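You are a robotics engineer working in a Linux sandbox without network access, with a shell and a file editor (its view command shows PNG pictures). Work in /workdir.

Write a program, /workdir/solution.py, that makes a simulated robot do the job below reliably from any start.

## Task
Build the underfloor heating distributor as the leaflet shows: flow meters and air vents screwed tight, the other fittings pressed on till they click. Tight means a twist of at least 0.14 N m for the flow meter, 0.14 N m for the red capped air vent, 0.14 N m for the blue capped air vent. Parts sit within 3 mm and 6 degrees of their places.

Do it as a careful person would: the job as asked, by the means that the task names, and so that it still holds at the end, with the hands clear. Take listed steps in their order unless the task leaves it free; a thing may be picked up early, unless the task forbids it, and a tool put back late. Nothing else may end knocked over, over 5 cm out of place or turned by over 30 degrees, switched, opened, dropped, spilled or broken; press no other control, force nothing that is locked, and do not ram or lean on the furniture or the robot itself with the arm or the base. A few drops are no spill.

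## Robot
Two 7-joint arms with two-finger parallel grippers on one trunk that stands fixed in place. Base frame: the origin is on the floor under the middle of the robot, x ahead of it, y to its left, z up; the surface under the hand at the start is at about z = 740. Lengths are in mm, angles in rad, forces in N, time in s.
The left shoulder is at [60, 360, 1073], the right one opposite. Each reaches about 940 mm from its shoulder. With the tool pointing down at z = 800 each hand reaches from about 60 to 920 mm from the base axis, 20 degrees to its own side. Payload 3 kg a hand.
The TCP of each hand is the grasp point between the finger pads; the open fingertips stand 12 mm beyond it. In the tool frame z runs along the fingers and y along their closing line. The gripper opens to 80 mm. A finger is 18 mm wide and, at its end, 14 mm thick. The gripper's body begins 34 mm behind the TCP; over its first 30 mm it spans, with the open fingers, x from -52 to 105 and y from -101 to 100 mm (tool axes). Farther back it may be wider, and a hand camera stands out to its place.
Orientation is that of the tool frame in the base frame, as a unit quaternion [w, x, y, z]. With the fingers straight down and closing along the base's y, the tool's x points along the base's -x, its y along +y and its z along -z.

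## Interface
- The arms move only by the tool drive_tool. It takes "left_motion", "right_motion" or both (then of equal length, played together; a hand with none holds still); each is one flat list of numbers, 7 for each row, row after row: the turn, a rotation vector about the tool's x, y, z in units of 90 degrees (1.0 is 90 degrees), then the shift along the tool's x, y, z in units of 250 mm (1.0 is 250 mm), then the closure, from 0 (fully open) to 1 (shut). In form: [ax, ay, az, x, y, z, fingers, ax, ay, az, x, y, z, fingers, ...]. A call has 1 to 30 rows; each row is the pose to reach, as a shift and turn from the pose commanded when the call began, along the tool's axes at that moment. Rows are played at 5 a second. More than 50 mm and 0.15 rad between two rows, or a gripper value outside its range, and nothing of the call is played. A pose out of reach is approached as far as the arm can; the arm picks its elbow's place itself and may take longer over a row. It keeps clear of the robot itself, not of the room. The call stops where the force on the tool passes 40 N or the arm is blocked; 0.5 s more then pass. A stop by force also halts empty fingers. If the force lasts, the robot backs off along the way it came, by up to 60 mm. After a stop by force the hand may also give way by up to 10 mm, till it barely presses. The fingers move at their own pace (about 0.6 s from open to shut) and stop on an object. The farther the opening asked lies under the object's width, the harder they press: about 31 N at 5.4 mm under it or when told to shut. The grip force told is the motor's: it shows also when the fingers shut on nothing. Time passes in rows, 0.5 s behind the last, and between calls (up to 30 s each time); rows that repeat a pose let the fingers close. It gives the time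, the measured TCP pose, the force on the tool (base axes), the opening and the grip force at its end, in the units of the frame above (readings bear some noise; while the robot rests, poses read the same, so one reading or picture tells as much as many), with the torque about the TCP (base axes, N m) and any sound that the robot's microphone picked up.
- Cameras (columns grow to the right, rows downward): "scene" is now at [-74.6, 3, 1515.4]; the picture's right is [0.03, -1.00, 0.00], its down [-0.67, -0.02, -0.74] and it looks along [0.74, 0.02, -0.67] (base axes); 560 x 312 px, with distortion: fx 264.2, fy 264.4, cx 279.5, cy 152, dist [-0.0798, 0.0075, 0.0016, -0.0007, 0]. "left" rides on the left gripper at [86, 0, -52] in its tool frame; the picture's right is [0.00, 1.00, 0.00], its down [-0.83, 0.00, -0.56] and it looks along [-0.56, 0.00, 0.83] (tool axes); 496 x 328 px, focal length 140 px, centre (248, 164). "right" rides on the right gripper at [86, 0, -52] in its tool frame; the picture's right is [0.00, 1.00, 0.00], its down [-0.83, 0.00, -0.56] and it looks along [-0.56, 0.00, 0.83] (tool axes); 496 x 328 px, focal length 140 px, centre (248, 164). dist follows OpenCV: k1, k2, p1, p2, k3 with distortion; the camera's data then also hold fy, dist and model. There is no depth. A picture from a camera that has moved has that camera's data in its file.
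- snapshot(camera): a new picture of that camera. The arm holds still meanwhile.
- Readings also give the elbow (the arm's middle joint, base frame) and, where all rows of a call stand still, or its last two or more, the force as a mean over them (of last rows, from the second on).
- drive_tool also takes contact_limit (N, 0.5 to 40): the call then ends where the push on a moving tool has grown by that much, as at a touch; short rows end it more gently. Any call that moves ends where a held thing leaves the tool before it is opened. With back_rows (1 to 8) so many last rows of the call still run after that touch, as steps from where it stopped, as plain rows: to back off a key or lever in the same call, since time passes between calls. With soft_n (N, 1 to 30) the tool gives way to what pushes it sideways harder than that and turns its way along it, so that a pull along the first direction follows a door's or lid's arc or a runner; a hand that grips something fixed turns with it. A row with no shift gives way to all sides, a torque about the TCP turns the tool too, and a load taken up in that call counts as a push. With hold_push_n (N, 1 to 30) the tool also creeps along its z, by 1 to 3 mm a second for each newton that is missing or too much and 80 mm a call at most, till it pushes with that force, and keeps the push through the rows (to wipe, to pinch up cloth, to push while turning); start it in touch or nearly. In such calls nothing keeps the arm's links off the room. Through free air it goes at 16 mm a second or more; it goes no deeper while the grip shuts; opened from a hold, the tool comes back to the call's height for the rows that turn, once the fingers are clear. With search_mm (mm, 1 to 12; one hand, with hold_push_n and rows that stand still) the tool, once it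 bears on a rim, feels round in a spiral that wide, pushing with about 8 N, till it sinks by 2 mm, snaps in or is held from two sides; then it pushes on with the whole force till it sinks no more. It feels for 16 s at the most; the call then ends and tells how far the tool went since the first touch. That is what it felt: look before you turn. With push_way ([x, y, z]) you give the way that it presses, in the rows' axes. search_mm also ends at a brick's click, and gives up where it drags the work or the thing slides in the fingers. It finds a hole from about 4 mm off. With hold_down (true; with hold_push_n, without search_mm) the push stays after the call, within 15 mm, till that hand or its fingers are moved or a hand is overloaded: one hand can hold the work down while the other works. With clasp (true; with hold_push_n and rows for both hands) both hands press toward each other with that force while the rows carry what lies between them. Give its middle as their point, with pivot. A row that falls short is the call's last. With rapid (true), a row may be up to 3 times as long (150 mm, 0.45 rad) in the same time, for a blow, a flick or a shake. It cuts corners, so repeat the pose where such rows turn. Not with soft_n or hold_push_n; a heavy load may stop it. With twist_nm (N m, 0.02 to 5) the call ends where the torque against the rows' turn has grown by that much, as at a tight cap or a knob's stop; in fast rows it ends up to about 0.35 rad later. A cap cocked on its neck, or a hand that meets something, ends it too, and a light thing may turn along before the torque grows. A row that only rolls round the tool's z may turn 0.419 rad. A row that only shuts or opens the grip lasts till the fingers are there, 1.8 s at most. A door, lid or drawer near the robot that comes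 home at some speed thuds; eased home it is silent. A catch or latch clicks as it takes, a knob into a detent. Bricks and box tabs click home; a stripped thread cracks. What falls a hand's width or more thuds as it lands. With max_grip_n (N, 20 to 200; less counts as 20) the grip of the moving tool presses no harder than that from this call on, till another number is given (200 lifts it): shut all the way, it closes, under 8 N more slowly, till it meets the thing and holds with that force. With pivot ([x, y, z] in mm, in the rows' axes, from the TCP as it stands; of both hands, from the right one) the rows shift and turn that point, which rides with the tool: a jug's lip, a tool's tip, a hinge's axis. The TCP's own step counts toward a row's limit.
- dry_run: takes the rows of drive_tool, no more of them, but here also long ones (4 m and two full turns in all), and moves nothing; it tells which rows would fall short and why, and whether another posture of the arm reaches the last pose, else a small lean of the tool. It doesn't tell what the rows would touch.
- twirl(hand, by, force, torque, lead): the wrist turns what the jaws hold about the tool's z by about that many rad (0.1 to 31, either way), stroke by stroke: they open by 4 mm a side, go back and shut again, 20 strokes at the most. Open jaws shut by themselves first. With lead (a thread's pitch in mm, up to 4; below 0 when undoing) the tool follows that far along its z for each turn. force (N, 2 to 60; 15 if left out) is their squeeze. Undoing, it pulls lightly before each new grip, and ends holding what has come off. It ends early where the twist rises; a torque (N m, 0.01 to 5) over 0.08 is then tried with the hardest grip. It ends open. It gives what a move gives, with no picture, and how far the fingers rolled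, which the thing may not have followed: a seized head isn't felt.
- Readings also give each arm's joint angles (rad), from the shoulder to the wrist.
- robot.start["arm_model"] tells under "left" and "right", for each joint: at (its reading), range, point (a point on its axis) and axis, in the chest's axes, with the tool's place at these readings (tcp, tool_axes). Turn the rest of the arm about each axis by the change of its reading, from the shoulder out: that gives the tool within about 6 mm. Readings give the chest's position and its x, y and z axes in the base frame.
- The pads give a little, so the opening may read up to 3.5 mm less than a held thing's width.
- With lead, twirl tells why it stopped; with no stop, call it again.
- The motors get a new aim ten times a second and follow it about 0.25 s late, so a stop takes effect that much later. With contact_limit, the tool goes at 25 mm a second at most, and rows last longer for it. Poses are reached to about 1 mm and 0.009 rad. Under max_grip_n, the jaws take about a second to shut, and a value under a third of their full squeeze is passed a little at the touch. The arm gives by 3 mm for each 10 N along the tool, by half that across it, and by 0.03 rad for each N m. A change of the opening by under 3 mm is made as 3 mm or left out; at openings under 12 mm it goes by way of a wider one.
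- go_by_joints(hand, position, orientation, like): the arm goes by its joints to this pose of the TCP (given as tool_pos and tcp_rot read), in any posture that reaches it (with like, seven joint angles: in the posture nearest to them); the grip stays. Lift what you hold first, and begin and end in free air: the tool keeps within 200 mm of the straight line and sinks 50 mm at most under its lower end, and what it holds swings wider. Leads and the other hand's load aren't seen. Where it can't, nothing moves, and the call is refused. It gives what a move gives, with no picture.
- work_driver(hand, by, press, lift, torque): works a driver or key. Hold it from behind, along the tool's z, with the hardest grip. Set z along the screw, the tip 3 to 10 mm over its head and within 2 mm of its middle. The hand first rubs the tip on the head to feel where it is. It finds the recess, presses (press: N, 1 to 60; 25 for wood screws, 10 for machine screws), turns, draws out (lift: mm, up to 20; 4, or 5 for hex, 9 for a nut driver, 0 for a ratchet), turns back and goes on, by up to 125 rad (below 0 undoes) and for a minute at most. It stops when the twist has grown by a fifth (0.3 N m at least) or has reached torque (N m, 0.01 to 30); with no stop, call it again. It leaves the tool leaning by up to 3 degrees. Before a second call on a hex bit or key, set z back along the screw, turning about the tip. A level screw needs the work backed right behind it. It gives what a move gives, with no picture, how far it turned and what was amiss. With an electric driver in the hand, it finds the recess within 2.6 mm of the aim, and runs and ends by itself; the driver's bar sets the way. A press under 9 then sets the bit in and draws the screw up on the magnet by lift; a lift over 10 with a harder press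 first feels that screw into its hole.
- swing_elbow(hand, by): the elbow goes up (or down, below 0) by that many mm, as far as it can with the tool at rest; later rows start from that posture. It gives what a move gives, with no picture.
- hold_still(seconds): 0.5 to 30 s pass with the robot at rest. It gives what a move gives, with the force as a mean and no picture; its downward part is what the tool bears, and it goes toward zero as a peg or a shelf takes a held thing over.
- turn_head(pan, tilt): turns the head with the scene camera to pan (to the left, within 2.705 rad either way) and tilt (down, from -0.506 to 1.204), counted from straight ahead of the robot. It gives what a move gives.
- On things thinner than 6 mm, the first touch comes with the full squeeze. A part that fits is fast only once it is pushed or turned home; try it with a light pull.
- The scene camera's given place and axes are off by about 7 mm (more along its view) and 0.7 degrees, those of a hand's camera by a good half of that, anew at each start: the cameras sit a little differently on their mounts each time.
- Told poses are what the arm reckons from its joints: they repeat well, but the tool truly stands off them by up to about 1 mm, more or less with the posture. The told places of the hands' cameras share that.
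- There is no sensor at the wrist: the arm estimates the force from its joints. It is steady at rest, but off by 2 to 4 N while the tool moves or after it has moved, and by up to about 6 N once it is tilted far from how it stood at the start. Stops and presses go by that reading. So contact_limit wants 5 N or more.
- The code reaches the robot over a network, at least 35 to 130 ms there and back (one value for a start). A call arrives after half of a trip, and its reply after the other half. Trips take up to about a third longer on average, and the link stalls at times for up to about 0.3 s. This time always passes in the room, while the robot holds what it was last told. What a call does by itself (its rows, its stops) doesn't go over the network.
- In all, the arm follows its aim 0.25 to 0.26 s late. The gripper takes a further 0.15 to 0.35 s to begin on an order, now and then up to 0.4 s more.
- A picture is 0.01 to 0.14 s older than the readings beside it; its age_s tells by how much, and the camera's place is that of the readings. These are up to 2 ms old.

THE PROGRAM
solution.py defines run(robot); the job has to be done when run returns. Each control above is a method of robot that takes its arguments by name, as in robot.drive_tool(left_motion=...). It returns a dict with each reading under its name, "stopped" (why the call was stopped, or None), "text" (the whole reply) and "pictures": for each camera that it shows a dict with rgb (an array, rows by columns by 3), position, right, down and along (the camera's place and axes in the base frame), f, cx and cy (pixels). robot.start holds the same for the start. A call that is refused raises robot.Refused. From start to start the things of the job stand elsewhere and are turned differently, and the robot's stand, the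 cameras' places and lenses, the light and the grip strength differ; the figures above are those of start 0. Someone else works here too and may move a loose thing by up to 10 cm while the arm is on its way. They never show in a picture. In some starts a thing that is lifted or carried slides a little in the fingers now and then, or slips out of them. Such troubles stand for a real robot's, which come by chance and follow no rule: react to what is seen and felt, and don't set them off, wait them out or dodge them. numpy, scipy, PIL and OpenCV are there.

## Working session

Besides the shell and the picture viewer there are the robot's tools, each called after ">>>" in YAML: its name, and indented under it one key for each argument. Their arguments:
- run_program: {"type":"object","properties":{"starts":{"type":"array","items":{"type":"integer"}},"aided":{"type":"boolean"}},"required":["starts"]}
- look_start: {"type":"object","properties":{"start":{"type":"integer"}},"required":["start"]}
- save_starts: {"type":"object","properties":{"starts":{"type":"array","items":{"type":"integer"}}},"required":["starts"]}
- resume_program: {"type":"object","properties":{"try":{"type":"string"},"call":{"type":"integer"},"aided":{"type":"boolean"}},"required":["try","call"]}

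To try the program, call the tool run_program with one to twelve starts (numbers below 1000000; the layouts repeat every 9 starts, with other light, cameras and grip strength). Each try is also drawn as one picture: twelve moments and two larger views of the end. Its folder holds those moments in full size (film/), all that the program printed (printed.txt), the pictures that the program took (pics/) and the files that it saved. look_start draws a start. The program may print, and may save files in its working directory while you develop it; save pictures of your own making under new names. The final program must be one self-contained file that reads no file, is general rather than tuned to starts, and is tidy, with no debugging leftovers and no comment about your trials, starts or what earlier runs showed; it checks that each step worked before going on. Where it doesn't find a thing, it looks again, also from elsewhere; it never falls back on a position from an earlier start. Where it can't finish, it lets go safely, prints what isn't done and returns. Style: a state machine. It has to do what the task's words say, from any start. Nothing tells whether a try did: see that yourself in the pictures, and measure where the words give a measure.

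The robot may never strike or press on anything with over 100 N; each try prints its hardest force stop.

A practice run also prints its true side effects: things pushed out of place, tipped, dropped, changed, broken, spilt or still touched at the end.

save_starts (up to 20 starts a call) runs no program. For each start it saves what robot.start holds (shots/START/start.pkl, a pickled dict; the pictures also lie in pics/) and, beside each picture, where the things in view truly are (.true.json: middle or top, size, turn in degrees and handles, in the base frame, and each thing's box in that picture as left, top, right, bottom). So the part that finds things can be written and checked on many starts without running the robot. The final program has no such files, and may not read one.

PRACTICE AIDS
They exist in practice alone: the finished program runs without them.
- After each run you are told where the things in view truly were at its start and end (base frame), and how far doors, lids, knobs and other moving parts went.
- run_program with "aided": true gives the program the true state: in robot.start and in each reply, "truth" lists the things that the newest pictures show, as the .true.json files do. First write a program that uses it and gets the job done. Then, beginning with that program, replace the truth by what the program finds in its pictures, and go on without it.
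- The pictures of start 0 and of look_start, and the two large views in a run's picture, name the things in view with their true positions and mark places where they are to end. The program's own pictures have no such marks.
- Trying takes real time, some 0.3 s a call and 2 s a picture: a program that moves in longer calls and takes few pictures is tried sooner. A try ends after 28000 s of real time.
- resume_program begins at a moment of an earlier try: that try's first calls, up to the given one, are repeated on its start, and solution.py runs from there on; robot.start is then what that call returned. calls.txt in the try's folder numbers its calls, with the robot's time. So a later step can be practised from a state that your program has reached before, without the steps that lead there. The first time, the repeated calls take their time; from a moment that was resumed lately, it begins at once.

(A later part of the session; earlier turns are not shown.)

```bash
cd /workdir; cat dev/src/35_world.py dev/src/30_fit.py
```

```text
# ---------------------------------------------------------------- what stands where

@dataclass(frozen=True)
class Kind:
    width: float            # between the pads
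    heights: tuple          # of the pads' middle over the foot; beyond the first two, for fallen parts alone
    entered: float          # a foot that stands no higher than this over its seat has found its stud
    screwed: bool = False
    round: bool = True
    rim: float = 10.0       # how high the foot stands where it has missed
    rests: tuple = (0, 90)  # the tilts at which it lies still
    topple: float = 8.0     # let go at twice this angle from such a tilt, it still falls back


KINDS = {
    "bar": Kind(32.0, (16,), 4.0, round=False, rim=BAR_TOP),
    "clamp": Kind(20.0, (13.5, 15, 7, 10), 5.5, round=False, topple=17.0),
    "meter": Kind(14.6, (38, 43, 35), 7.3, screwed=True, rests=(0, 97)),
    "actuator": Kind(39.2, (32, 37, 25), 5.5, rests=(0, 90, 143, 180)),
    "vent": Kind(28.6, (27, 31, 22), 6.3, screwed=True),
    "thermometer": Kind(33.2, (15, 19, 8, 11), 7.4, rests=(0, 58, 90, 180)),
    "wheel": Kind(40.0, (15, 19, 8, 11), 6.0, rests=(0, 47, 90, 180)),
}
REST_HEIGHT, OUTLETS = 26.0, 18.0       # a bar's underside on its rest; how far its outlets hang down
WALL = 245.0                            # how far behind the board's middle the leaflet stands


def kind_of(thing):
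    return KINDS[thing.name.split()[-1]]


def stands(thing):
    return thing.tilt < 4


def nearest_rest(part):
    return min(kind_of(part).rests, key=lambda rest: abs(rest - part.tilt))


def toppled(part, floor):
    """The pose that a part takes when it is let go on a floor."""
    axis = unit(np.cross(UP, part.rot[:, 2]) + 1e-12)
    pose = part.turned(about(axis * (nearest_rest(part) - part.tilt)), part.middle)
    return pose.shifted((floor - pose.place(part.shape.corners)[:, 2].min()) * UP)


class Slot:
    """A place in the distributor, given in the frame of the board or bar that carries it."""

    def __init__(self, name, base, offset):
        self.name, self.base, self.offset, self.filled = name, base, Pose(offset, np.eye(3)), False
        self.part = Thing(name, self.seat)

    @property
    def seat(self):
        return self.base @ self.offset


def leaflet(board):
    """All slots, in the order in which they are filled."""
    bars = {colour: Slot(f"{colour} bar", board, SEATS[colour]) for colour in ("blue", "red")}

    def on_bar(colour, name, along):
        return Slot(name, bars[colour].part, vec(0, along, BAR_TOP))

    return [*bars.values(),
            *(Slot("clamp", board, SEATS[colour] + vec(0, y, BAR_TOP)) for y in BRACKETS for colour in SEATS),
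            *(on_bar("red", "flow meter", y) for y in sorted(STUDS)),
            *(on_bar("blue", "actuator", y) for y in STUDS),
            *(on_bar(colour, f"{colour} vent", VENT_STUD) for colour in ("blue", "red")),
            *(on_bar(colour, f"{colour} thermometer", DIAL_STUD) for colour in ("red", "blue")),
            *(on_bar(colour, f"{colour} wheel", WHEEL_STEM) for colour in ("red", "blue"))]


class Terrain:
    """The heights of some things, as seen from above."""
    CORNER, SIZE = np.array([0, -1200]), np.array([1400, 2400])

    def __init__(self, things):
        self.things, self.grids = things, {}

    def shortfall(self, points, margin):
        """By how much sets of points would have to rise to keep a margin from the things."""
        if margin not in self.grids:
            self.grids[margin] = np.zeros(self.SIZE, np.float32)
            for thing in self.things:
                heights, corner = thing.relief(margin)
                i, j = corner - self.CORNER
                window = self.grids[margin][i:i + heights.shape[0], j:j + heights.shape[1]]
                np.maximum(window, heights, out=window)
        cells = np.clip(np.int32(points[..., :2] - self.CORNER + 0.5), 0, self.SIZE - 1)
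        return (self.grids[margin][cells[..., 0], cells[..., 1]] - points[..., 2]).max(-1)


class World:
    """What is known of the table and the things on it."""
    RARITY = ("bar", "actuator", "wheel", "thermometer", "vent", "meter", "clamp")      # plainest to see first

    def __init__(self, table):
        self.table, self.board = table, None
        self.rests, self.slots, self.loose, self.missing = [], [], [], []

    @property
    def fixtures(self):
        return [self.board, *self.rests, *(slot.part for slot in self.slots if slot.filled)] if self.board else []

    @property
    def things(self):
        return self.fixtures + self.loose

    def terrain(self, without=None):
        return Terrain([thing for thing in self.things if thing is not without])

    def vacant(self, points, shunned=()):
        """Whether points lie where the middle of a further thing can be, and off some shunned places."""
        x, y, z = points.T
        far = self.board.pos[0] + WALL + 40 if self.board else 1000
        free = (x > 380) & (x < far) & (abs(y) < 800) & (z > self.table) & (z < self.table + 150)
        for place in shunned:
            free &= np.linalg.norm(points - place, axis=1) > 30
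        for thing in self.things:
            near = np.flatnonzero(free & (np.linalg.norm(points - thing.middle, axis=1) < thing.shape.radius))
            free[near] = ~thing.shape.holds(thing.inverse().place(points[near]))
        return free

    def can_lie(self, part):
        """Whether a further part is in a vacant place, lying on the table or on its rest, or propped by things."""
        points = part.place(part.shape.frame)
        lies = part.near(toppled(part, self.table), 4, 6) or part.name in BARS and stands(part)
        propped = self.terrain().shortfall(points, 3) > 0 and points[:, 2].min() > self.table - 3
        return self.vacant(part.middle[None])[0] and (lies or propped)

    def lose(self, part):
        self.loose.remove(part)
        self.missing.append(part)

    def refit(self, thing, views, distance, **options):
        """A thing's pose in those views that are near enough; what stands is taken to stay upright."""
        views = [view for view in views if np.linalg.norm(view.pos - thing.middle) < distance + thing.shape.radius]
        if stands(thing) or len(views) < 2 or abs(thing.tilt - nearest_rest(thing)) < 0.1:
            spinless = stands(thing) and thing.name != "board" and kind_of(thing).round
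            return settle(thing, views, SLIDE if spinless else SLIDE + SPIN, self.things, **options)
        fit = settle(thing, views, FREE, self.things, **options)
        rested = Thing(thing.name, toppled(fit.pose, self.table))
        if abs(rested.middle[2] - fit.pose.middle[2]) < 3 and abs(rested.tilt - fit.pose.tilt) < 6:
            others = [other for other in self.things if other is not thing]
            return settle(rested, views, SLIDE + SPIN, others, reaches=(2.5, 1.5))
        return fit

    def review(self, views):
        """Corrects the poses of the loose parts that these views show well, or finds them missing."""
        for part in list(self.loose):
            fit = self.refit(part, views, 200)
            if fit.points > 15 and fit.share > 0.45:
                part.put(fit.pose)
            elif fit.points > 25 and fit.share < (0.2 if stands(part) else 0.35):
                self.lose(part)

    def find_board(self, views):
        guess, _ = Search(views, []).resting("board", 0, self.table, self.vacant, (-25, 25))
        fit = guess and self.refit(guess, views, 300)
        if not fit or fit.share < 0.4:
            raise Trouble("the board is not to be seen")
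        self.board = Thing("board", fit.pose)
        self.slots = leaflet(self.board)
        self.missing = [Thing(slot.name, slot.seat) for slot in self.slots]

    def find_missing(self, views):
        search = Search(views, self.things)
        for part in sorted(self.missing, key=lambda part: self.RARITY.index(part.name.split()[-1])):
            fit = self.sighting(part.name, search)
            if fit:
                part.put(fit.pose)
                self.missing.remove(part)
                self.loose.append(part)
                search.explain([part])
                if part.name in BARS and len(self.rests) < len(BARS):
                    self.rests.append(Thing("rest", part.at_height(self.table)))

    def guess(self, name, tilt, search, shunned):
        """Where the pictures' colours suggest a part that rests at a tilt or, with none, lies anyhow."""
        allowed = partial(self.vacant, shunned=shunned)
        if tilt is None:
            tops = vec(0, 0, 0, 0, 12, *(seat[2] + BAR_TOP for seat in SEATS.values()))
            return search.fallen(name, self.table + tops, allowed)
        if name in BARS:
            return search.resting(name, 0, self.table + REST_HEIGHT - OUTLETS, allowed, (-25, 25))
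        return search.resting(name, tilt, self.table, allowed)

    def candidates(self, name, tilt, search):
        """Fits of a part at the likeliest places; the best is also tried turned, for colours hardly tell its ends."""
        refit, fits, tried = partial(self.refit, views=search.views, distance=350, reaches=(4, 3, 2.5, 2, 1.5)), [], []
        for _ in range(3):
            guess, likeness = self.guess(name, tilt, search, tried)
            if likeness < -0.15:
                break
            tried.append(guess.middle)
            fits.append(refit(guess))
            yield fits[-1]
        if fits and tilt not in (0, 180) and name not in BARS:
            best = max(fits, key=lambda fit: fit.share * (fit.points > 15)).pose
            for spin in (180, 135, -135, 45, -45, 90, -90):
                yield refit(Thing(name, best.turned(turn("z", spin), best.middle)))

    def sighting(self, name, search):
        """The best fit of a part that is not yet accounted for; None if there is none."""
        best, needed, enough = (None, 0.33, 0.5) if name in BARS else (None, 0.42, 0.72)
        for tilt in (0, None) if name in BARS else (*KINDS[name.split()[-1]].rests, None):
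            for fit in self.candidates(name, tilt, search):
                if fit.points > 15 and fit.share > needed and self.can_lie(fit.pose):
                    if fit.share > enough:
                        return fit
                    best, needed = fit, fit.share + (0.06 if stands(fit.pose) else 0.02)
        return best


# ---------------------------------------------------------------- finding things in pictures

SLIDE, LIFT, SPIN, TIP = [0, 1], [2], [5], [3, 4]       # ways in which a thing may be off
FREE = SLIDE + LIFT + TIP + SPIN


def outline(thing, view, others, near=None):
    """Points on a thing's visible colour edges: places, pixels, outward ways, colours within and without."""
    eye = (view.pos - thing.pos) @ thing.rot
    pieces = []
    for k, solid in enumerate(thing.shape.solids):
        front = solid.normals @ eye > solid.levels
        edges = solid.edges[front[solid.edges[:, 2]] != front[solid.edges[:, 3]]]
        a, b = solid.corners[edges[:, 0]], solid.corners[edges[:, 1]]
        counts = np.ceil(np.linalg.norm(b - a, axis=1) / 3).astype(int)
        edge = np.repeat(np.arange(len(a)), counts)
        share = (np.arange(len(edge)) - (np.cumsum(counts) - counts)[edge] + 0.5) / counts[edge]
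        points = a[edge] + share[:, None] * (b - a)[edge]
        pieces.append(np.c_[points, points + 0.05 * unit(b - a)[edge],
                            points + 0.01 * (points - solid.corners.mean(0)), np.full(len(edge), k)])
    pieces = np.vstack(pieces)
    points, owner = thing.place(pieces[:, :3]), pieces[:, 9].astype(int)
    pixels, depths = view.project(points)
    keep = (depths > 15) & view.within(pixels, 4)
    if near is not None:
        keep &= np.linalg.norm(points - near[0], axis=1) < near[1]
    pieces, points, owner, pixels = pieces[keep], points[keep], owner[keep], pixels[keep]
    along, away = (view.project(thing.place(pieces[:, k:k + 3]))[0] - pixels for k in (3, 6))
    ways = unit(along[:, ::-1] * [1, -1] + 1e-12)
    ways *= np.sign(np.sum(ways * away, 1))[:, None]
    scene = [thing, *others, *view.fingers]
    _, inner, solids = view.behold(scene, pixels - ways)
    behind, outer, _ = view.behold(scene, pixels + 1.2 * ways)
    keep = (solids == owner) & (behind > np.linalg.norm(points - view.pos, axis=1) - 4)
    keep &= (inner != outer) & (np.minimum(inner, outer) < GREY)
    return points[keep], pixels[keep], ways[keep], inner[keep], outer[keep]


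def edge_offsets(view, pixels, ways, inner, outer, reach):
    """How far along their ways the picture's edges lie from these pixels; NaN where there is none."""
    steps = np.arange(-reach - 2, reach + 2.1, 0.5)
    u, v = np.float32(pixels[:, None] + steps[None, :, None] * ways[:, None]).transpose(2, 0, 1)
    rgb = cv2.remap(view.rgb, u, v, cv2.INTER_CUBIC, borderMode=cv2.BORDER_REPLICATE).astype(np.float32)
    looks = np.array([cv2.remap(colour, u, v, cv2.INTER_LINEAR) for colour in view.colours])
    index = np.arange(len(pixels))
    sides = looks[inner, index] - looks[outer, index]
    contrast = ramp(sides[:, :-6] - sides[:, 6:], 0.1, 0.5)
    response = np.linalg.norm(rgb[:, 4:-2] - rgb[:, 2:-4], axis=2) * contrast
    best = response[:, 1:-1].argmax(1) + 1
    before, top, after = (response[index, best + k] for k in (-1, 0, 1))
    offsets = steps[best + 3] + 0.25 * (after - before) / np.maximum(2 * top - before - after, 1e-3)
    return np.where((top > 6) & (top >= before) & (top >= after), offsets, np.nan)


@dataclass
class Fit:
    """A thing's pose in pictures; how many points of its outline they should show, and the share that they do."""
    pose: Pose
    points: int
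    share: float


def settle(thing, views, ways_off, others=(), near=None, reaches=(4, 2.5, 1.5)):
    """The pose near a thing's own in which its outline lies on the pictures' edges."""
    others = [t for t in others if t is not thing]
    pivot = thing.middle if near is None else near[0]
    basis = np.eye(6)[ways_off] if np.ndim(ways_off) == 1 else np.array(ways_off)
    for reach in reaches:
        slopes, offsets = [np.zeros((0, len(basis)))], [np.zeros(0)]
        for view in views:
            points, pixels, ways, inner, outer = outline(thing, view, others, near)
            if len(points):
                shifts = basis[:, None, :3] + np.cross(np.radians(basis[:, None, 3:]), points - pivot)
                slopes.append(np.sum((view.project(points + 0.1 * shifts)[0] - pixels) * ways, 2).T * 10)
                offsets.append(edge_offsets(view, pixels, ways, inner, outer, reach))
        slopes, offsets = np.vstack(slopes), np.concatenate(offsets)
        found = np.isfinite(offsets)
        slopes, misses, step = slopes[found], offsets[found], np.zeros(len(basis))
        for scale in (reach, reach / 2, 0.7, 0.5, 0.5):
            weights = 1 / (1 + ((misses - slopes @ step) / scale) ** 2)
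            step = np.linalg.solve(slopes.T * weights @ slopes + 0.3 * np.eye(len(basis)), slopes.T * weights @ misses)
        shift, twist = np.split(step @ basis, 2)
        thing = Thing(thing.name, thing.turned(about(twist), pivot).shifted(shift))
    return Fit(thing, len(offsets), np.sum(abs(misses - slopes @ step) < 1) / max(len(offsets), 1))


class Search:
    """Looks in some views for things that explain colours which the known things leave unexplained."""

    def __init__(self, views, known):
        self.views, self.known, self.rng = views, [], np.random.default_rng(0)
        self.votes = []
        for view in views:
            colours = view.colours.copy()
            for colour in (WHITE, BLACK):       # wide stretches of these are the room
                colours[colour] *= ramp(cv2.blur(colours[colour], (81, 81)), 0.7, 0.45)
            votes = 2 * colours - 1
            votes[:, view.cover(view.fingers, GREY)] = 0
            self.votes.append(votes)
        self.explain(known)

    def explain(self, things):
        """Where known things are, their colours count for nothing and other colours may be hidden."""
        self.known += things
        for view, votes in zip(self.views, self.votes):
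            for colour in range(WOOD):
                mask = view.cover(things, colour)
                votes[:, mask] = np.maximum(votes[:, mask], 0)
                for shown in (WHITE, BLACK) if colour == GREY else (colour,):
                    votes[shown, mask] = 0

    def likeness(self, shape, places, rots):
        """From -1 to 1: how well the views show a shape's colours in each of these poses."""
        points, normals, colours = shape.skin
        turned = np.float32(rots).transpose(0, 2, 1)
        points, normals = np.float32(places)[:, None] + points @ turned, normals @ turned
        total, weight = 0, 1
        for view, votes in zip(self.views, self.votes):
            sight = points - np.float32(view.pos)
            local = sight @ np.float32(view.rot)
            pixels = local[..., :2] * (view.focal / np.maximum(local[..., 2:], 5)) + np.float32(view.centre + 0.5)
            seen = view.within(pixels) & (local[..., 2] > 15)
            facing = np.maximum(-np.einsum("hnk,hnk->hn", normals, sight), 0)
            nearness = np.minimum(250 / np.linalg.norm(sight[:, 0], axis=1), 1) ** 2
            weights = facing * seen * (nearness / (facing.sum(1) + 1e-3))[:, None]
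            columns, rows = np.int32(pixels * seen[..., None]).transpose(2, 0, 1)
            total, weight = total + (weights * votes[colours, rows, columns]).sum(1), weight + weights.sum(1)
        return total / weight

    def guesses(self, shape, rots, floors):
        """Places where the shape, so turned and lying on such floors, would cover a pixel of its colour."""
        points, _, colours = shape.skin
        chosen, source = (self.rng.integers(count, size=len(rots)) for count in (len(points), len(self.views)))
        offsets = np.einsum("hij,hj->hi", rots, points[chosen])
        heights = floors - (rots[:, 2] @ shape.corners.T).min(1) + offsets[:, 2]
        places = np.full(offsets.shape, np.nan)
        for k, (view, votes) in enumerate(zip(self.views, self.votes)):
            for colour in set(colours):
                pixels = np.argwhere(votes[colour] > 0.3)[:, ::-1]
                pixels = pixels[view.rays(pixels)[:, 2] < -0.2]
                mine = (source == k) & (colours[chosen] == colour)
                if len(pixels):
                    places[mine] = view.meet(self.rng.choice(pixels, mine.sum()), heights[mine]) - offsets[mine]
        return places

    def find(self, name, rots, floors, allowed, ways_off):
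        """The best pose of a thing, grown from guesses with these turns, and its likeness."""
        shape = SHAPES[name]
        places = self.guesses(shape, rots, floors)
        kept = np.flatnonzero(allowed(places + rots @ shape.middle))[:1200 if len(ways_off) < 4 else 8000]
        if not len(kept):
            return None, -1.0
        places, rots = places[kept], rots[kept]
        scores = self.likeness(shape, places, rots)
        spread = np.zeros(6)
        spread[ways_off] = np.r_[np.ones(3), np.full(3, 80 / shape.radius)][ways_off]
        for size in (5, 3, 1.5) if len(ways_off) < 4 else (6, 5, 4, 3, 2, 1.5, 1):
            best = np.argsort(-scores)[:20 if len(ways_off) < 4 else 40]
            steps = self.rng.normal(size=(len(best), 20, 6)) * size * spread
            steps[:, 0] = 0
            steps, parents = steps.reshape(-1, 6), np.repeat(best, 20)
            middles = places[parents] + rots[parents] @ shape.middle + steps[:, :3]
            rots = about(steps[:, 3:]) @ rots[parents]
            places = middles - rots @ shape.middle
            scores = self.likeness(shape, places, rots) - ~allowed(middles)
            if size > 2:            # each line of descent keeps its best, so that none is crowded out early
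                winners = scores.reshape(-1, 20).argmax(1) + 20 * np.arange(len(best))
                places, rots, scores = places[winners], rots[winners], scores[winners]
        best = scores.argmax()
        return Thing(name, Pose(places[best], rots[best])), float(scores[best])

    def resting(self, name, tilt, floor, allowed, yaws=(0, 360)):
        rots = turn("z", self.rng.uniform(*yaws, size=(8000, 1))) @ turn("x", tilt)
        return self.find(name, rots, floor, allowed, SLIDE + SPIN)

    def fallen(self, name, floors, allowed):
        if name in BARS:        # a bar may lie on any side, but neither steeply nor end for end
            rots = turn("ZXY", self.rng.normal(size=(30000, 3)) * [15, 6, 90])
        else:
            rots = Rotation.from_quat(self.rng.normal(size=(30000, 4))).as_matrix()
        return self.find(name, rots, self.rng.choice(floors, len(rots)), allowed, FREE)
```

```bash
cd /workdir; cat dev/debug.py dev/lg.py dev/pk.py dev/build.sh dev/ed.py; ls runs | tail -30
```

```text
# ======== development only
import pickle, traceback, time as _time
np.set_printoptions(precision=1, suppress=True, linewidth=200)
class D:
    n = 0; t = 0.0; state = ''; calls = 0; log = open('log.txt', 'w'); truth = []; b = None; events = []
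def L(*a):
    print('%7.1f c%d %-8s' % (D.t, D.calls, D.state), *a, file=D.log, flush=True)
def tool_angles(rot):
    import warnings; warnings.simplefilter('ignore'); return Rotation.from_matrix(rot @ DOWN).as_euler("ZYX", degrees=True) * [1, -1, 1]
def P_(p): return '%s%s' % (p.pos.round(1), tool_angles(p.rot).round(1))
def T_(t): return '%s %s tilt %.1f yaw %.1f' % (getattr(t, 'name', ''), t.pos.round(1), t.tilt, t.yaw)
def pack(w):
    f = lambda t: (t.name, t.pos, t.rot)
    return dict(table=w.table, board=w.board and f(w.board), rests=[f(t) for t in w.rests], loose=[f(t) for t in w.loose],
                missing=[f(t) for t in w.missing], slots=[(s.filled, f(s.part)) for s in w.slots])
def unpack(d):
    g = lambda t: Thing(t[0], Pose(t[1], t[2])); w = World(d['table'])
    if d['board']:
        w.board = g(d['board']); w.slots = leaflet(w.board)
        w.rests, w.loose, w.missing = ([g(t) for t in d[k]] for k in ('rests', 'loose', 'missing'))
        for s, (filled, t) in zip(w.slots, d['slots']): s.filled = filled; s.part.put(g(t))
    return w
class Stop(BaseException): pass
D.began = _time.time(); D.most_calls, D.most_time = 1400, 3600
class Spy:
    def __init__(s, r): s.r = r; s.start = r.start; s.Refused = r.Refused; D.t = r.start['time']
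    def __getattr__(s, name):
        def call(**kw):
            if D.calls > D.most_calls or _time.time() - D.began > D.most_time: raise Stop()
            D.calls += 1; x = getattr(s.r, name)(**kw); D.t = x.get('time', D.t)
            notes = [l.split('; the commanded')[0][:150] for l in x['text'].split('\n') if 'heard' in l or 'stopped' in l or 'out of reach' in l or 'short' in l]
            if name == 'drive_tool':
                h = 'left' if 'left_motion' in kw else 'right'; q = x[h + '_tcp_rot']
                L('   drive', h[0], len(kw[h + '_motion']) // 7, {k: v for k, v in kw.items() if 'motion' not in k} or '', vec(*x[h + '_tool_pos']),
                  tool_angles(Rotation.from_quat([*q[1:], q[0]]).as_matrix()), 'o', x[h + '_opening'], 'F', x[h + '_wrist_force'], 'Tz', x[h + '_ft_torque'][2],
                  [n.replace('; the commanded pose is now the measured one', '') for n in notes] or '')
                D.last = x
            elif name == 'snapshot':
                D.n += 1; h = kw['camera']; b = D.b; a = b.hands[h]; D.truth = x.get('truth', [])
                pic = dict(x['pictures'][h]); pic['rgb'] = cv2.imencode('.png', pic['rgb'])[1]
                pickle.dump(dict(picture=pic, side=h, pose=(a.pose.pos, a.pose.rot), opening=a.opening, mount=a.mount, tint=a.tint, truth=D.truth, world=pack(b.world),
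                                 part=b.move and (b.move.part.name, b.move.part.pos, b.move.part.rot)), open('%03d_%s.pk' % (D.n, D.state.lower()), 'wb'))
                near = [t for t in D.truth if b.move and b.move.part.name.split()[-1] in t['name'] and apart(t['centre'], b.move.part.middle) < 60]
                L('   look', D.n, *['%s %s z%s tilt %s yaw %s' % (t['name'][:14], t['centre'][:2], t['foot_top_z'][0], t['tilt'], t['yaw']) for t in near])
            else: L('  ', name, x['text'][:600].replace('\n', ' | '))
            return x
        return call
_settle = settle
def settle(thing, views, ways_off, *a, **k):
    fit = _settle(thing, views, ways_off, *a, **k); m = D.b and D.b.move
    if fit.points and (D.state in ('AIM', 'CHECK', 'INSERT', 'CARRY', 'FIND', 'REGRIP') or m and thing is m.part or fit.share < 0.45 and fit.points > 15 and D.state != 'SURVEY'):
        L('      fit', T_(fit.pose), 'moved', (fit.pose.pos - thing.pos).round(1), 'n', fit.points, 'share %.2f' % fit.share, len(views))
    return fit
_step = Builder.step
def step(self, state):
    D.b = self; D.state = state.name
    if state is State.PLAN:
        pickle.dump(dict(world=pack(self.world), mounts={h: a.mount for h, a in self.hands.items()}, tints={h: a.tint for h, a in self.hands.items()}, asked={h: a.asked for h, a in self.hands.items()},
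                         side=self.hand and self.hand.side), open('plan_%04d.pk' % D.calls, 'wb'))
    t0 = _time.process_time(); nxt = _step(self, state); m = self.move
    if state is State.PLAN and nxt in (State.AIM, State.PICK):
        L('MOVE', m.side, T_(m.part), 'pick', P_(m.pick), 'place', P_(m.place), 'slot' if m.slot else 'ASIDE', 'score %.1f' % m.score, 'joints', getattr(D, 'last', {}).get(m.side + '_joint angles'))
    if state is State.INSERT and self.hand.part: L('rise %.1f' % self.rise(), 'off', (self.hand.pose.pos - self.target().pos)[:2], 'tries', len(self.pecks))
    if state in (State.PRESS, State.SCREW) and self.hand.part: L('rise %.1f' % self.rise())
    if state is State.PICK and self.hand.part: L('hold', self.hand.hold.pos, 'planned', m.grip.inverse().pos)
    if nxt is State.RECOVER: L('TROUBLE')
    L('->', nxt.name, 'cpu %.1f' % (_time.process_time() - t0))
    return nxt
Builder.step = step
RESUME = None
def run(robot):
    b = Builder(Spy(robot)); D.b = b; t0 = _time.time()
    try:
        if RESUME:
            d = pickle.loads(RESUME); b.world = unpack(d['world']); b.hand = b.hands.get(d['side'])
            for h, a in b.hands.items(): a.mount = d['mounts'][h]; a.tint = d['tints'][h]; a.asked = d['asked'][h]
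            b.run(State.PLAN)
        else: b.run()
    except Stop:
        print('STOPPED BY CAP in', D.state)
    except Exception:
        print(traceback.format_exc()[-900:])
    print('robot %.0f s, real %.0f s, %d calls, %d pictures' % (D.t, _time.time() - t0, D.calls, D.n))
import sys,re
# lg.py run from_line to_line [drop-regex]
L=open('/workdir/runs/%s/log.txt'%sys.argv[1]).read().split('\n'); a,b=int(sys.argv[2]),int(sys.argv[3]); drop=sys.argv[4] if len(sys.argv)>4 else 'XXXX'
prev=None; out=[]
for l in L[a-1:b]:
    if '->' in l or 'every row is in' in l or re.search(drop,l): continue
    l=re.sub(r"stopped in row (\d+) \(\w+ hand\): the ",r"@\1 ",l); l=l.replace('force on the tool changed by as much as was asked','touch').replace('torque grew by the amount asked','twist').replace("'contact_limit': ",'cl').replace("'max_grip_n': ",'g').replace("'twist_nm': ",'tw')
    l=re.sub(r' +',' ',l); l=re.sub(r'^ ?[\d.]+ ','',l); l=l.replace('[ ','[').replace(' ]',']')
    if ' fit ' in l and out and ' fit ' in out[-1] and l.split()[1] in('INSERT','CARRY') and out[-1].split()[1]==l.split()[1]: out[-1]=l[:200]; continue
    out.append(l[:200])
print('\n'.join(out))
exec(open('/workdir/dev/load.py').read())
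def unpack(d):
    g = lambda t: Thing(t[0], Pose(t[1], t[2])); w = World(d['table'])
    if d['board']:
        w.board = g(d['board']); w.slots = leaflet(w.board)
        w.rests, w.loose, w.missing = ([g(t) for t in d[k]] for k in ('rests', 'loose', 'missing'))
        for s, (filled, t) in zip(w.slots, d['slots']): s.filled = filled; s.part.put(g(t))
    return w
def tints(run):
    fn='/workdir/runs/%s/tints.pk'%run
    if not os.path.exists(fn):
        vs=[pk(run,n,False) for n in range(1,21)]
        pickle.dump({h:colour_cast([v for v in vs if v.hand==h],740.) for h in SIGN},open(fn,'wb'))
    return pickle.load(open(fn,'rb'))
def pk(run,n,tinted=True):
    f=glob.glob('/workdir/runs/%s/%03d_*.pk'%(run,n))[0]; d=pickle.load(open(f,'rb')); p=dict(d['picture']); p['rgb']=cv2.imdecode(p['rgb'],1)
    m=d['mount']
    if not m.any():
        for g in sorted(glob.glob('/workdir/runs/%s/plan_*.pk'%run))[:1]: m=pickle.load(open(g,'rb'))['mounts'][d['side']]
    v=View(p,m,(d['tint'] if d.get('tint') is not None else tints(run)[d['side']]) if tinted else None,[]); v.tp,v.tR=d['pose']; v.opening=d['opening']; dress(v); v.world=unpack(d['world']); v.table=v.world.table; v.truth=d['truth']; v.hand=d['side']; v.name=f
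    v.part=d['part'] and Thing(d['part'][0],Pose(*d['part'][1:])); return v
def T_(t): return '%s %s tilt %.1f yaw %.1f' % (getattr(t, 'name', ''), t.pos.round(1), t.tilt, t.yaw)
def around(v,p,r):
    c,d=v.project(p); s=r*v.focal/d; return np.int32([c[0]-s,c[1]-s,c[0]+s,c[1]+s])
#!/bin/bash
# usage: build.sh [final] | build.sh [extra dev files...]
cd /workdir/dev
if [ "$1" = final ]; then cat src/*.py > ../solution.py; else cat src/*.py debug.py "$@" > ../solution.py; fi
python3 -m py_compile ../solution.py && wc -l ../solution.py
def sub(fn,a,b,n=1):
    s=open(fn).read(); assert s.count(a)>=1,(fn,a); assert n==0 or s.count(a)==n,(fn,a,s.count(a)); open(fn,'w').write(s.replace(a,b))
def cut(fn,a,b,new):
    s=open(fn).read(); i=s.index(a); j=s.index(b,i) if b else len(s); open(fn,'w').write(s[:i]+new+s[j:])
H,S,C,F,W,P,A,M=['/workdir/dev/src/%s.py'%x for x in ('00_head','10_shapes','20_camera','30_fit','35_world','40_plan','50_hand','60_machine')]
029_start0
029_start1
029_start2
029_start28
029_start3
029_start4
030_start29
030_start30
030_start31
030_start32
030_start33
030_start34
030_start35
030_start36
030_start37
031_start18
031_start24
031_start29
031_start32
031_start35
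032_start0
033_start38
033_start39
033_start40
033_start41
033_start42
033_start43
033_start44
033_start45
033_start46
```

```bash
cd /workdir; for s in 38 39 40 41 42 43 44 45 46; do echo == $s; grep -E "CHECK +look" runs/033_start$s/log.txt | sed -E 's/ +/ /g' | cut -d' ' -f6- | grep -iE "therm|actu" | cut -c1-170 | head -9; done
```

```text
== 38
84 valve actuator [710.0, -24.0] z812.0 tilt 0 yaw -125.0
89 valve actuator [710.0, -24.0] z812.0 tilt 0 yaw -125.0 valve actuator [710.0, -72.0] z812.0 tilt 0 yaw -83.0
100 valve actuator [710.0, -24.0] z812.0 tilt 0 yaw -125.0 valve actuator [710.0, 24.0] z812.0 tilt 0 yaw -117.0
118 red dial therm [807.0, 100.0] z840.0 tilt 1 yaw -117.0
== 39
87 valve actuator [710.0, 75.0] z812.0 tilt 0 yaw -111.0
92 valve actuator [710.0, 76.0] z812.0 tilt 0 yaw -111.0 valve actuator [710.0, 28.0] z812.0 tilt 0 yaw -117.0
97 valve actuator [710.0, 76.0] z812.0 tilt 0 yaw -111.0 valve actuator [710.0, 124.0] z812.0 tilt 0 yaw -120.0
114 red dial therm [807.0, 200.0] z840.0 tilt 0 yaw -109.0
== 40
90 valve actuator [710.0, -26.0] z812.0 tilt 0 yaw -92.0
95 valve actuator [710.0, -73.0] z812.0 tilt 0 yaw -97.0 valve actuator [710.0, -25.0] z812.0 tilt 0 yaw -92.0
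100 valve actuator [710.0, -25.0] z812.0 tilt 0 yaw -92.0 valve actuator [710.0, 23.0] z812.0 tilt 0 yaw -120.0
115 red dial therm [806.0, 100.0] z840.0 tilt 0 yaw -118.0
== 41
111 valve actuator [710.0, -25.0] z812.0 tilt 0 yaw -76.0
116 valve actuator [710.0, -73.0] z812.0 tilt 0 yaw -98.0 valve actuator [710.0, -25.0] z812.0 tilt 0 yaw -76.0
121 valve actuator [710.0, -25.0] z812.0 tilt 0 yaw -75.0 valve actuator [710.0, 23.0] z812.0 tilt 0 yaw -134.0
136 red dial therm [807.0, 101.0] z840.0 tilt 0 yaw -152.0
== 42
87 valve actuator [710.0, -26.0] z812.0 tilt 0 yaw -68.0
92 valve actuator [710.0, -73.0] z812.0 tilt 0 yaw -103.0 valve actuator [710.0, -25.0] z812.0 tilt 0 yaw -68.0
97 valve actuator [710.0, -25.0] z812.0 tilt 0 yaw -68.0 valve actuator [710.0, 23.0] z812.0 tilt 0 yaw -126.0
112 red dial therm [806.0, 102.0] z840.0 tilt 0 yaw -148.0
== 43
90 valve actuator [710.0, -24.0] z812.0 tilt 0 yaw -102.0
95 valve actuator [710.0, -24.0] z812.0 tilt 0 yaw -102.0 valve actuator [710.0, -72.0] z812.0 tilt 0 yaw -130.0
100 valve actuator [710.0, -24.0] z812.0 tilt 0 yaw -102.0 valve actuator [710.0, 24.0] z812.0 tilt 0 yaw -116.0
128 red dial therm [807.0, 101.0] z840.0 tilt 0 yaw 180.0
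== 44
== 45
86 valve actuator [710.0, -25.0] z812.0 tilt 0 yaw -147.0
91 valve actuator [710.0, -72.0] z812.0 tilt 0 yaw -87.0 valve actuator [710.0, -24.0] z812.0 tilt 0 yaw -147.0
96 valve actuator [710.0, -24.0] z812.0 tilt 0 yaw -147.0 valve actuator [710.0, 24.0] z812.0 tilt 0 yaw -107.0
113 red dial therm [807.0, 101.0] z840.0 tilt 0 yaw -121.0
== 46
81 valve actuator [710.0, -25.0] z812.0 tilt 0 yaw -115.0
86 valve actuator [710.0, -73.0] z812.0 tilt 0 yaw -132.0 valve actuator [710.0, -25.0] z812.0 tilt 0 yaw -115.0
91 valve actuator [710.0, -25.0] z812.0 tilt 0 yaw -115.0 valve actuator [710.0, 23.0] z812.0 tilt 0 yaw -60.0
106 red dial therm [806.0, 100.0] z840.0 tilt 0 yaw -123.0
```

```bash
cd /workdir; for s in 38 39 40 41 42 43 44 45 46; do echo == $s; grep -nE "MOVE.*thermometer" runs/033_start$s/log.txt | sed -E 's/ +/ /g' | cut -c1-260; done; ls runs/033_start41 | grep -v "\.pk"
```

```text
== 38
841: 1235.7 c533 PLAN MOVE left red thermometer [800.3 318.9 739.9] tilt 0.0 yaw -129.8 pick [799.6 319.5 758.3][-39.8 15. 0. ] place [805.6 100.9 858.3][-75.1 15. 0. ] slot score 6.6 joints [0.541, -0.328, -0.873, 2.651, -0.374, 0.744, -0.023]
875: 1269.0 c550 PLAN MOVE right blue thermometer [ 794.4 -262.9 739.9] tilt 0.0 yaw 4.8 pick [ 794.2 -263.2 762.4][49.8 5. -0. ] place [709.8 100.4 834.4][74.9 5. 0. ] slot score 4.5 joints [-0.49, -0.229, 0.201, 2.674, 0.075, 0.691, -0.353]
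== 39
830: 1217.7 c519 PLAN MOVE left red thermometer [700.4 392.3 739.8] tilt 0.0 yaw -50.3 pick [700.4 392.3 758.3][-50.3 -0. 0. ] place [806. 200.6 858.3][-75.1 -0. 0. ] slot score 7.1 joints [0.405, -0.293, -0.731, 2.663, -0.291, 0.723, -0.086]
864: 1250.8 c536 PLAN MOVE right blue thermometer [ 757.4 -223.3 739.8] tilt 0.0 yaw -77.1 pick [ 756.3 -224.3 762. ][42.9 25. -0. ] place [709.2 199.6 834. ][59.9 25. 0. ] slot score 0.4 joints [-0.316, -0.225, 0.017, 2.674, 0.005, 0.693, -0.302]
== 40
843: 1234.1 c527 PLAN MOVE left red thermometer [705.7 303.9 739.9] tilt 0.0 yaw 164.8 pick [705.1 304.6 758.3][-45.2 15. 0. ] place [806.2 102.4 858.3][-75.1 15. 0. ] slot score 6.5 joints [0.237, -0.265, -0.553, 2.669, -0.218, 0.712, -0.129]
877: 1269.0 c544 PLAN MOVE right blue thermometer [ 698.1 -322.2 739.9] tilt 0.0 yaw -78.1 pick [ 698. -322.4 762.4][56.9 5. 0. ] place [710.3 100.4 834.4][74.9 5. 0. ] slot score 3.9 joints [-0.353, -0.227, 0.059, 2.677, 0.019, 0.688, -0.307]
== 41
927: 1269.1 c577 PLAN MOVE left red thermometer [823.4 324.8 740.3] tilt 0.0 yaw 23.6 pick [822.6 325.4 758.6][-36.4 15. -0. ] place [806.6 101.8 858.6][-75. 15. -0.] slot score 6.5 joints [0.342, -0.272, -0.667, 2.66, -0.257, 0.717, -0.11]
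961: 1301.2 c594 PLAN MOVE right blue thermometer [ 639. -332.1 740.3] tilt 0.0 yaw -102.6 pick [ 638.8 -332.3 762.7][47.4 5. -0. ] place [710.7 100.1 834.7][75. 5. 0.] slot score 3.8 joints [-0.215, -0.223, -0.084, 2.667, -0.03, 0.703, -0.272]
== 42
804: 1231.8 c510 PLAN MOVE left red thermometer [682.9 308.8 739.6] tilt 0.0 yaw -16.8 pick [682.3 309.4 757.9][-46.8 15. 0. ] place [806. 100.9 857.9][-75.1 15. 0. ] slot score 6.3 joints [0.206, -0.246, -0.524, 2.66, -0.19, 0.707, -0.161]
838: 1264.9 c527 PLAN MOVE right blue thermometer [ 802. -345.6 739.6] tilt 0.0 yaw -99.4 pick [ 801.8 -345.8 762.1][50.6 5. 0. ] place [710.1 101.1 834.1][74.9 5. 0. ] slot score 3.6 joints [-0.213, -0.218, -0.089, 2.665, -0.031, 0.693, -0.279]
== 43
830: 1234.3 c519 PLAN MOVE left red thermometer [780.9 317.2 739.5] tilt 0.0 yaw -171.8 pick [780.2 317.7 757.9][-36.8 15. 0. ] place [805.7 102.5 857.9][-75. 15. -0.] slot score 6.6 joints [0.642, -0.375, -0.979, 2.649, -0.456, 0.764, 0.038]
866: 1262.7 c538 PLAN MOVE left red thermometer [727.4 188.5 761.9] tilt 180.0 yaw -14.0 pick [729. 194.8 759.4][ 76. -50. -0.] place [583. 193.4 765.1][-90. 32. -0.] ASIDE score 15.6 joints [0.836, 1.061, -0.796, 1.023, 0.702, 1.297, 0.937]
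897: 1326.1 c557 PLAN MOVE left red thermometer [583.5 179.3 739.5] tilt 0.0 yaw 16.8 pick [583.1 180.1 757.9][-58.2 15. -0. ] place [805.7 102.5 857.9][-75. 15. -0.] slot score 6.5 joints [1.593, 0.623, -1.124, 2.098, 0.733, 0.897, 0.819]
931: 1359.8 c574 PLAN MOVE right blue thermometer [ 778. -329.1 739.5] tilt 0.0 yaw -7.4 pick [ 777.8 -329.4 762. ][52.6 5. -0. ] place [709.9 101.9 834. ][75. 5. 0.] slot score 3.8 joints [-0.478, -0.225, 0.188, 2.672, 0.066, 0.688, -0.347]
== 44
== 45
861: 1249.8 c536 PLAN MOVE left red thermometer [730.9 290.4 740. ] tilt 0.0 yaw 10.4 pick [730.3 291.1 758.3][-49.6 15. -0. ] place [806.7 102.3 858.3][-75.1 15. 0. ] slot score 6.7 joints [0.565, -0.33, -0.901, 2.646, -0.386, 0.745, -0.021]
895: 1283.5 c553 PLAN MOVE right blue thermometer [ 734.7 -289.7 740. ] tilt 0.0 yaw -70.3 pick [ 734.5 -289.9 762.4][49.7 5. 0. ] place [710.8 102.1 834.4][74.9 5. 0. ] slot score 4.2 joints [-0.244, -0.218, -0.056, 2.663, -0.012, 0.698, -0.297]
== 46
762: 1172.7 c484 PLAN MOVE left red thermometer [758.6 329.7 739.6] tilt 0.0 yaw -101.7 pick [758. 330.3 758. ][-41.7 15. -0. ] place [805.5 100.7 858. ][-75.1 15. -0. ] slot score 6.4 joints [0.478, -0.302, -0.808, 2.653, -0.333, 0.726, -0.061]
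796: 1206.5 c501 PLAN MOVE right blue thermometer [ 664.1 -300.5 739.6] tilt 0.0 yaw -57.9 pick [ 663.9 -300.7 762.1][47.1 5. 0. ] place [709.6 100.5 834.1][74.9 5. 0. ] slot score 4.2 joints [-0.326, -0.227, 0.033, 2.683, 0.017, 0.679, -0.304]
calls.txt
film
film.png
log.txt
pics
printed.txt
solution.py
```

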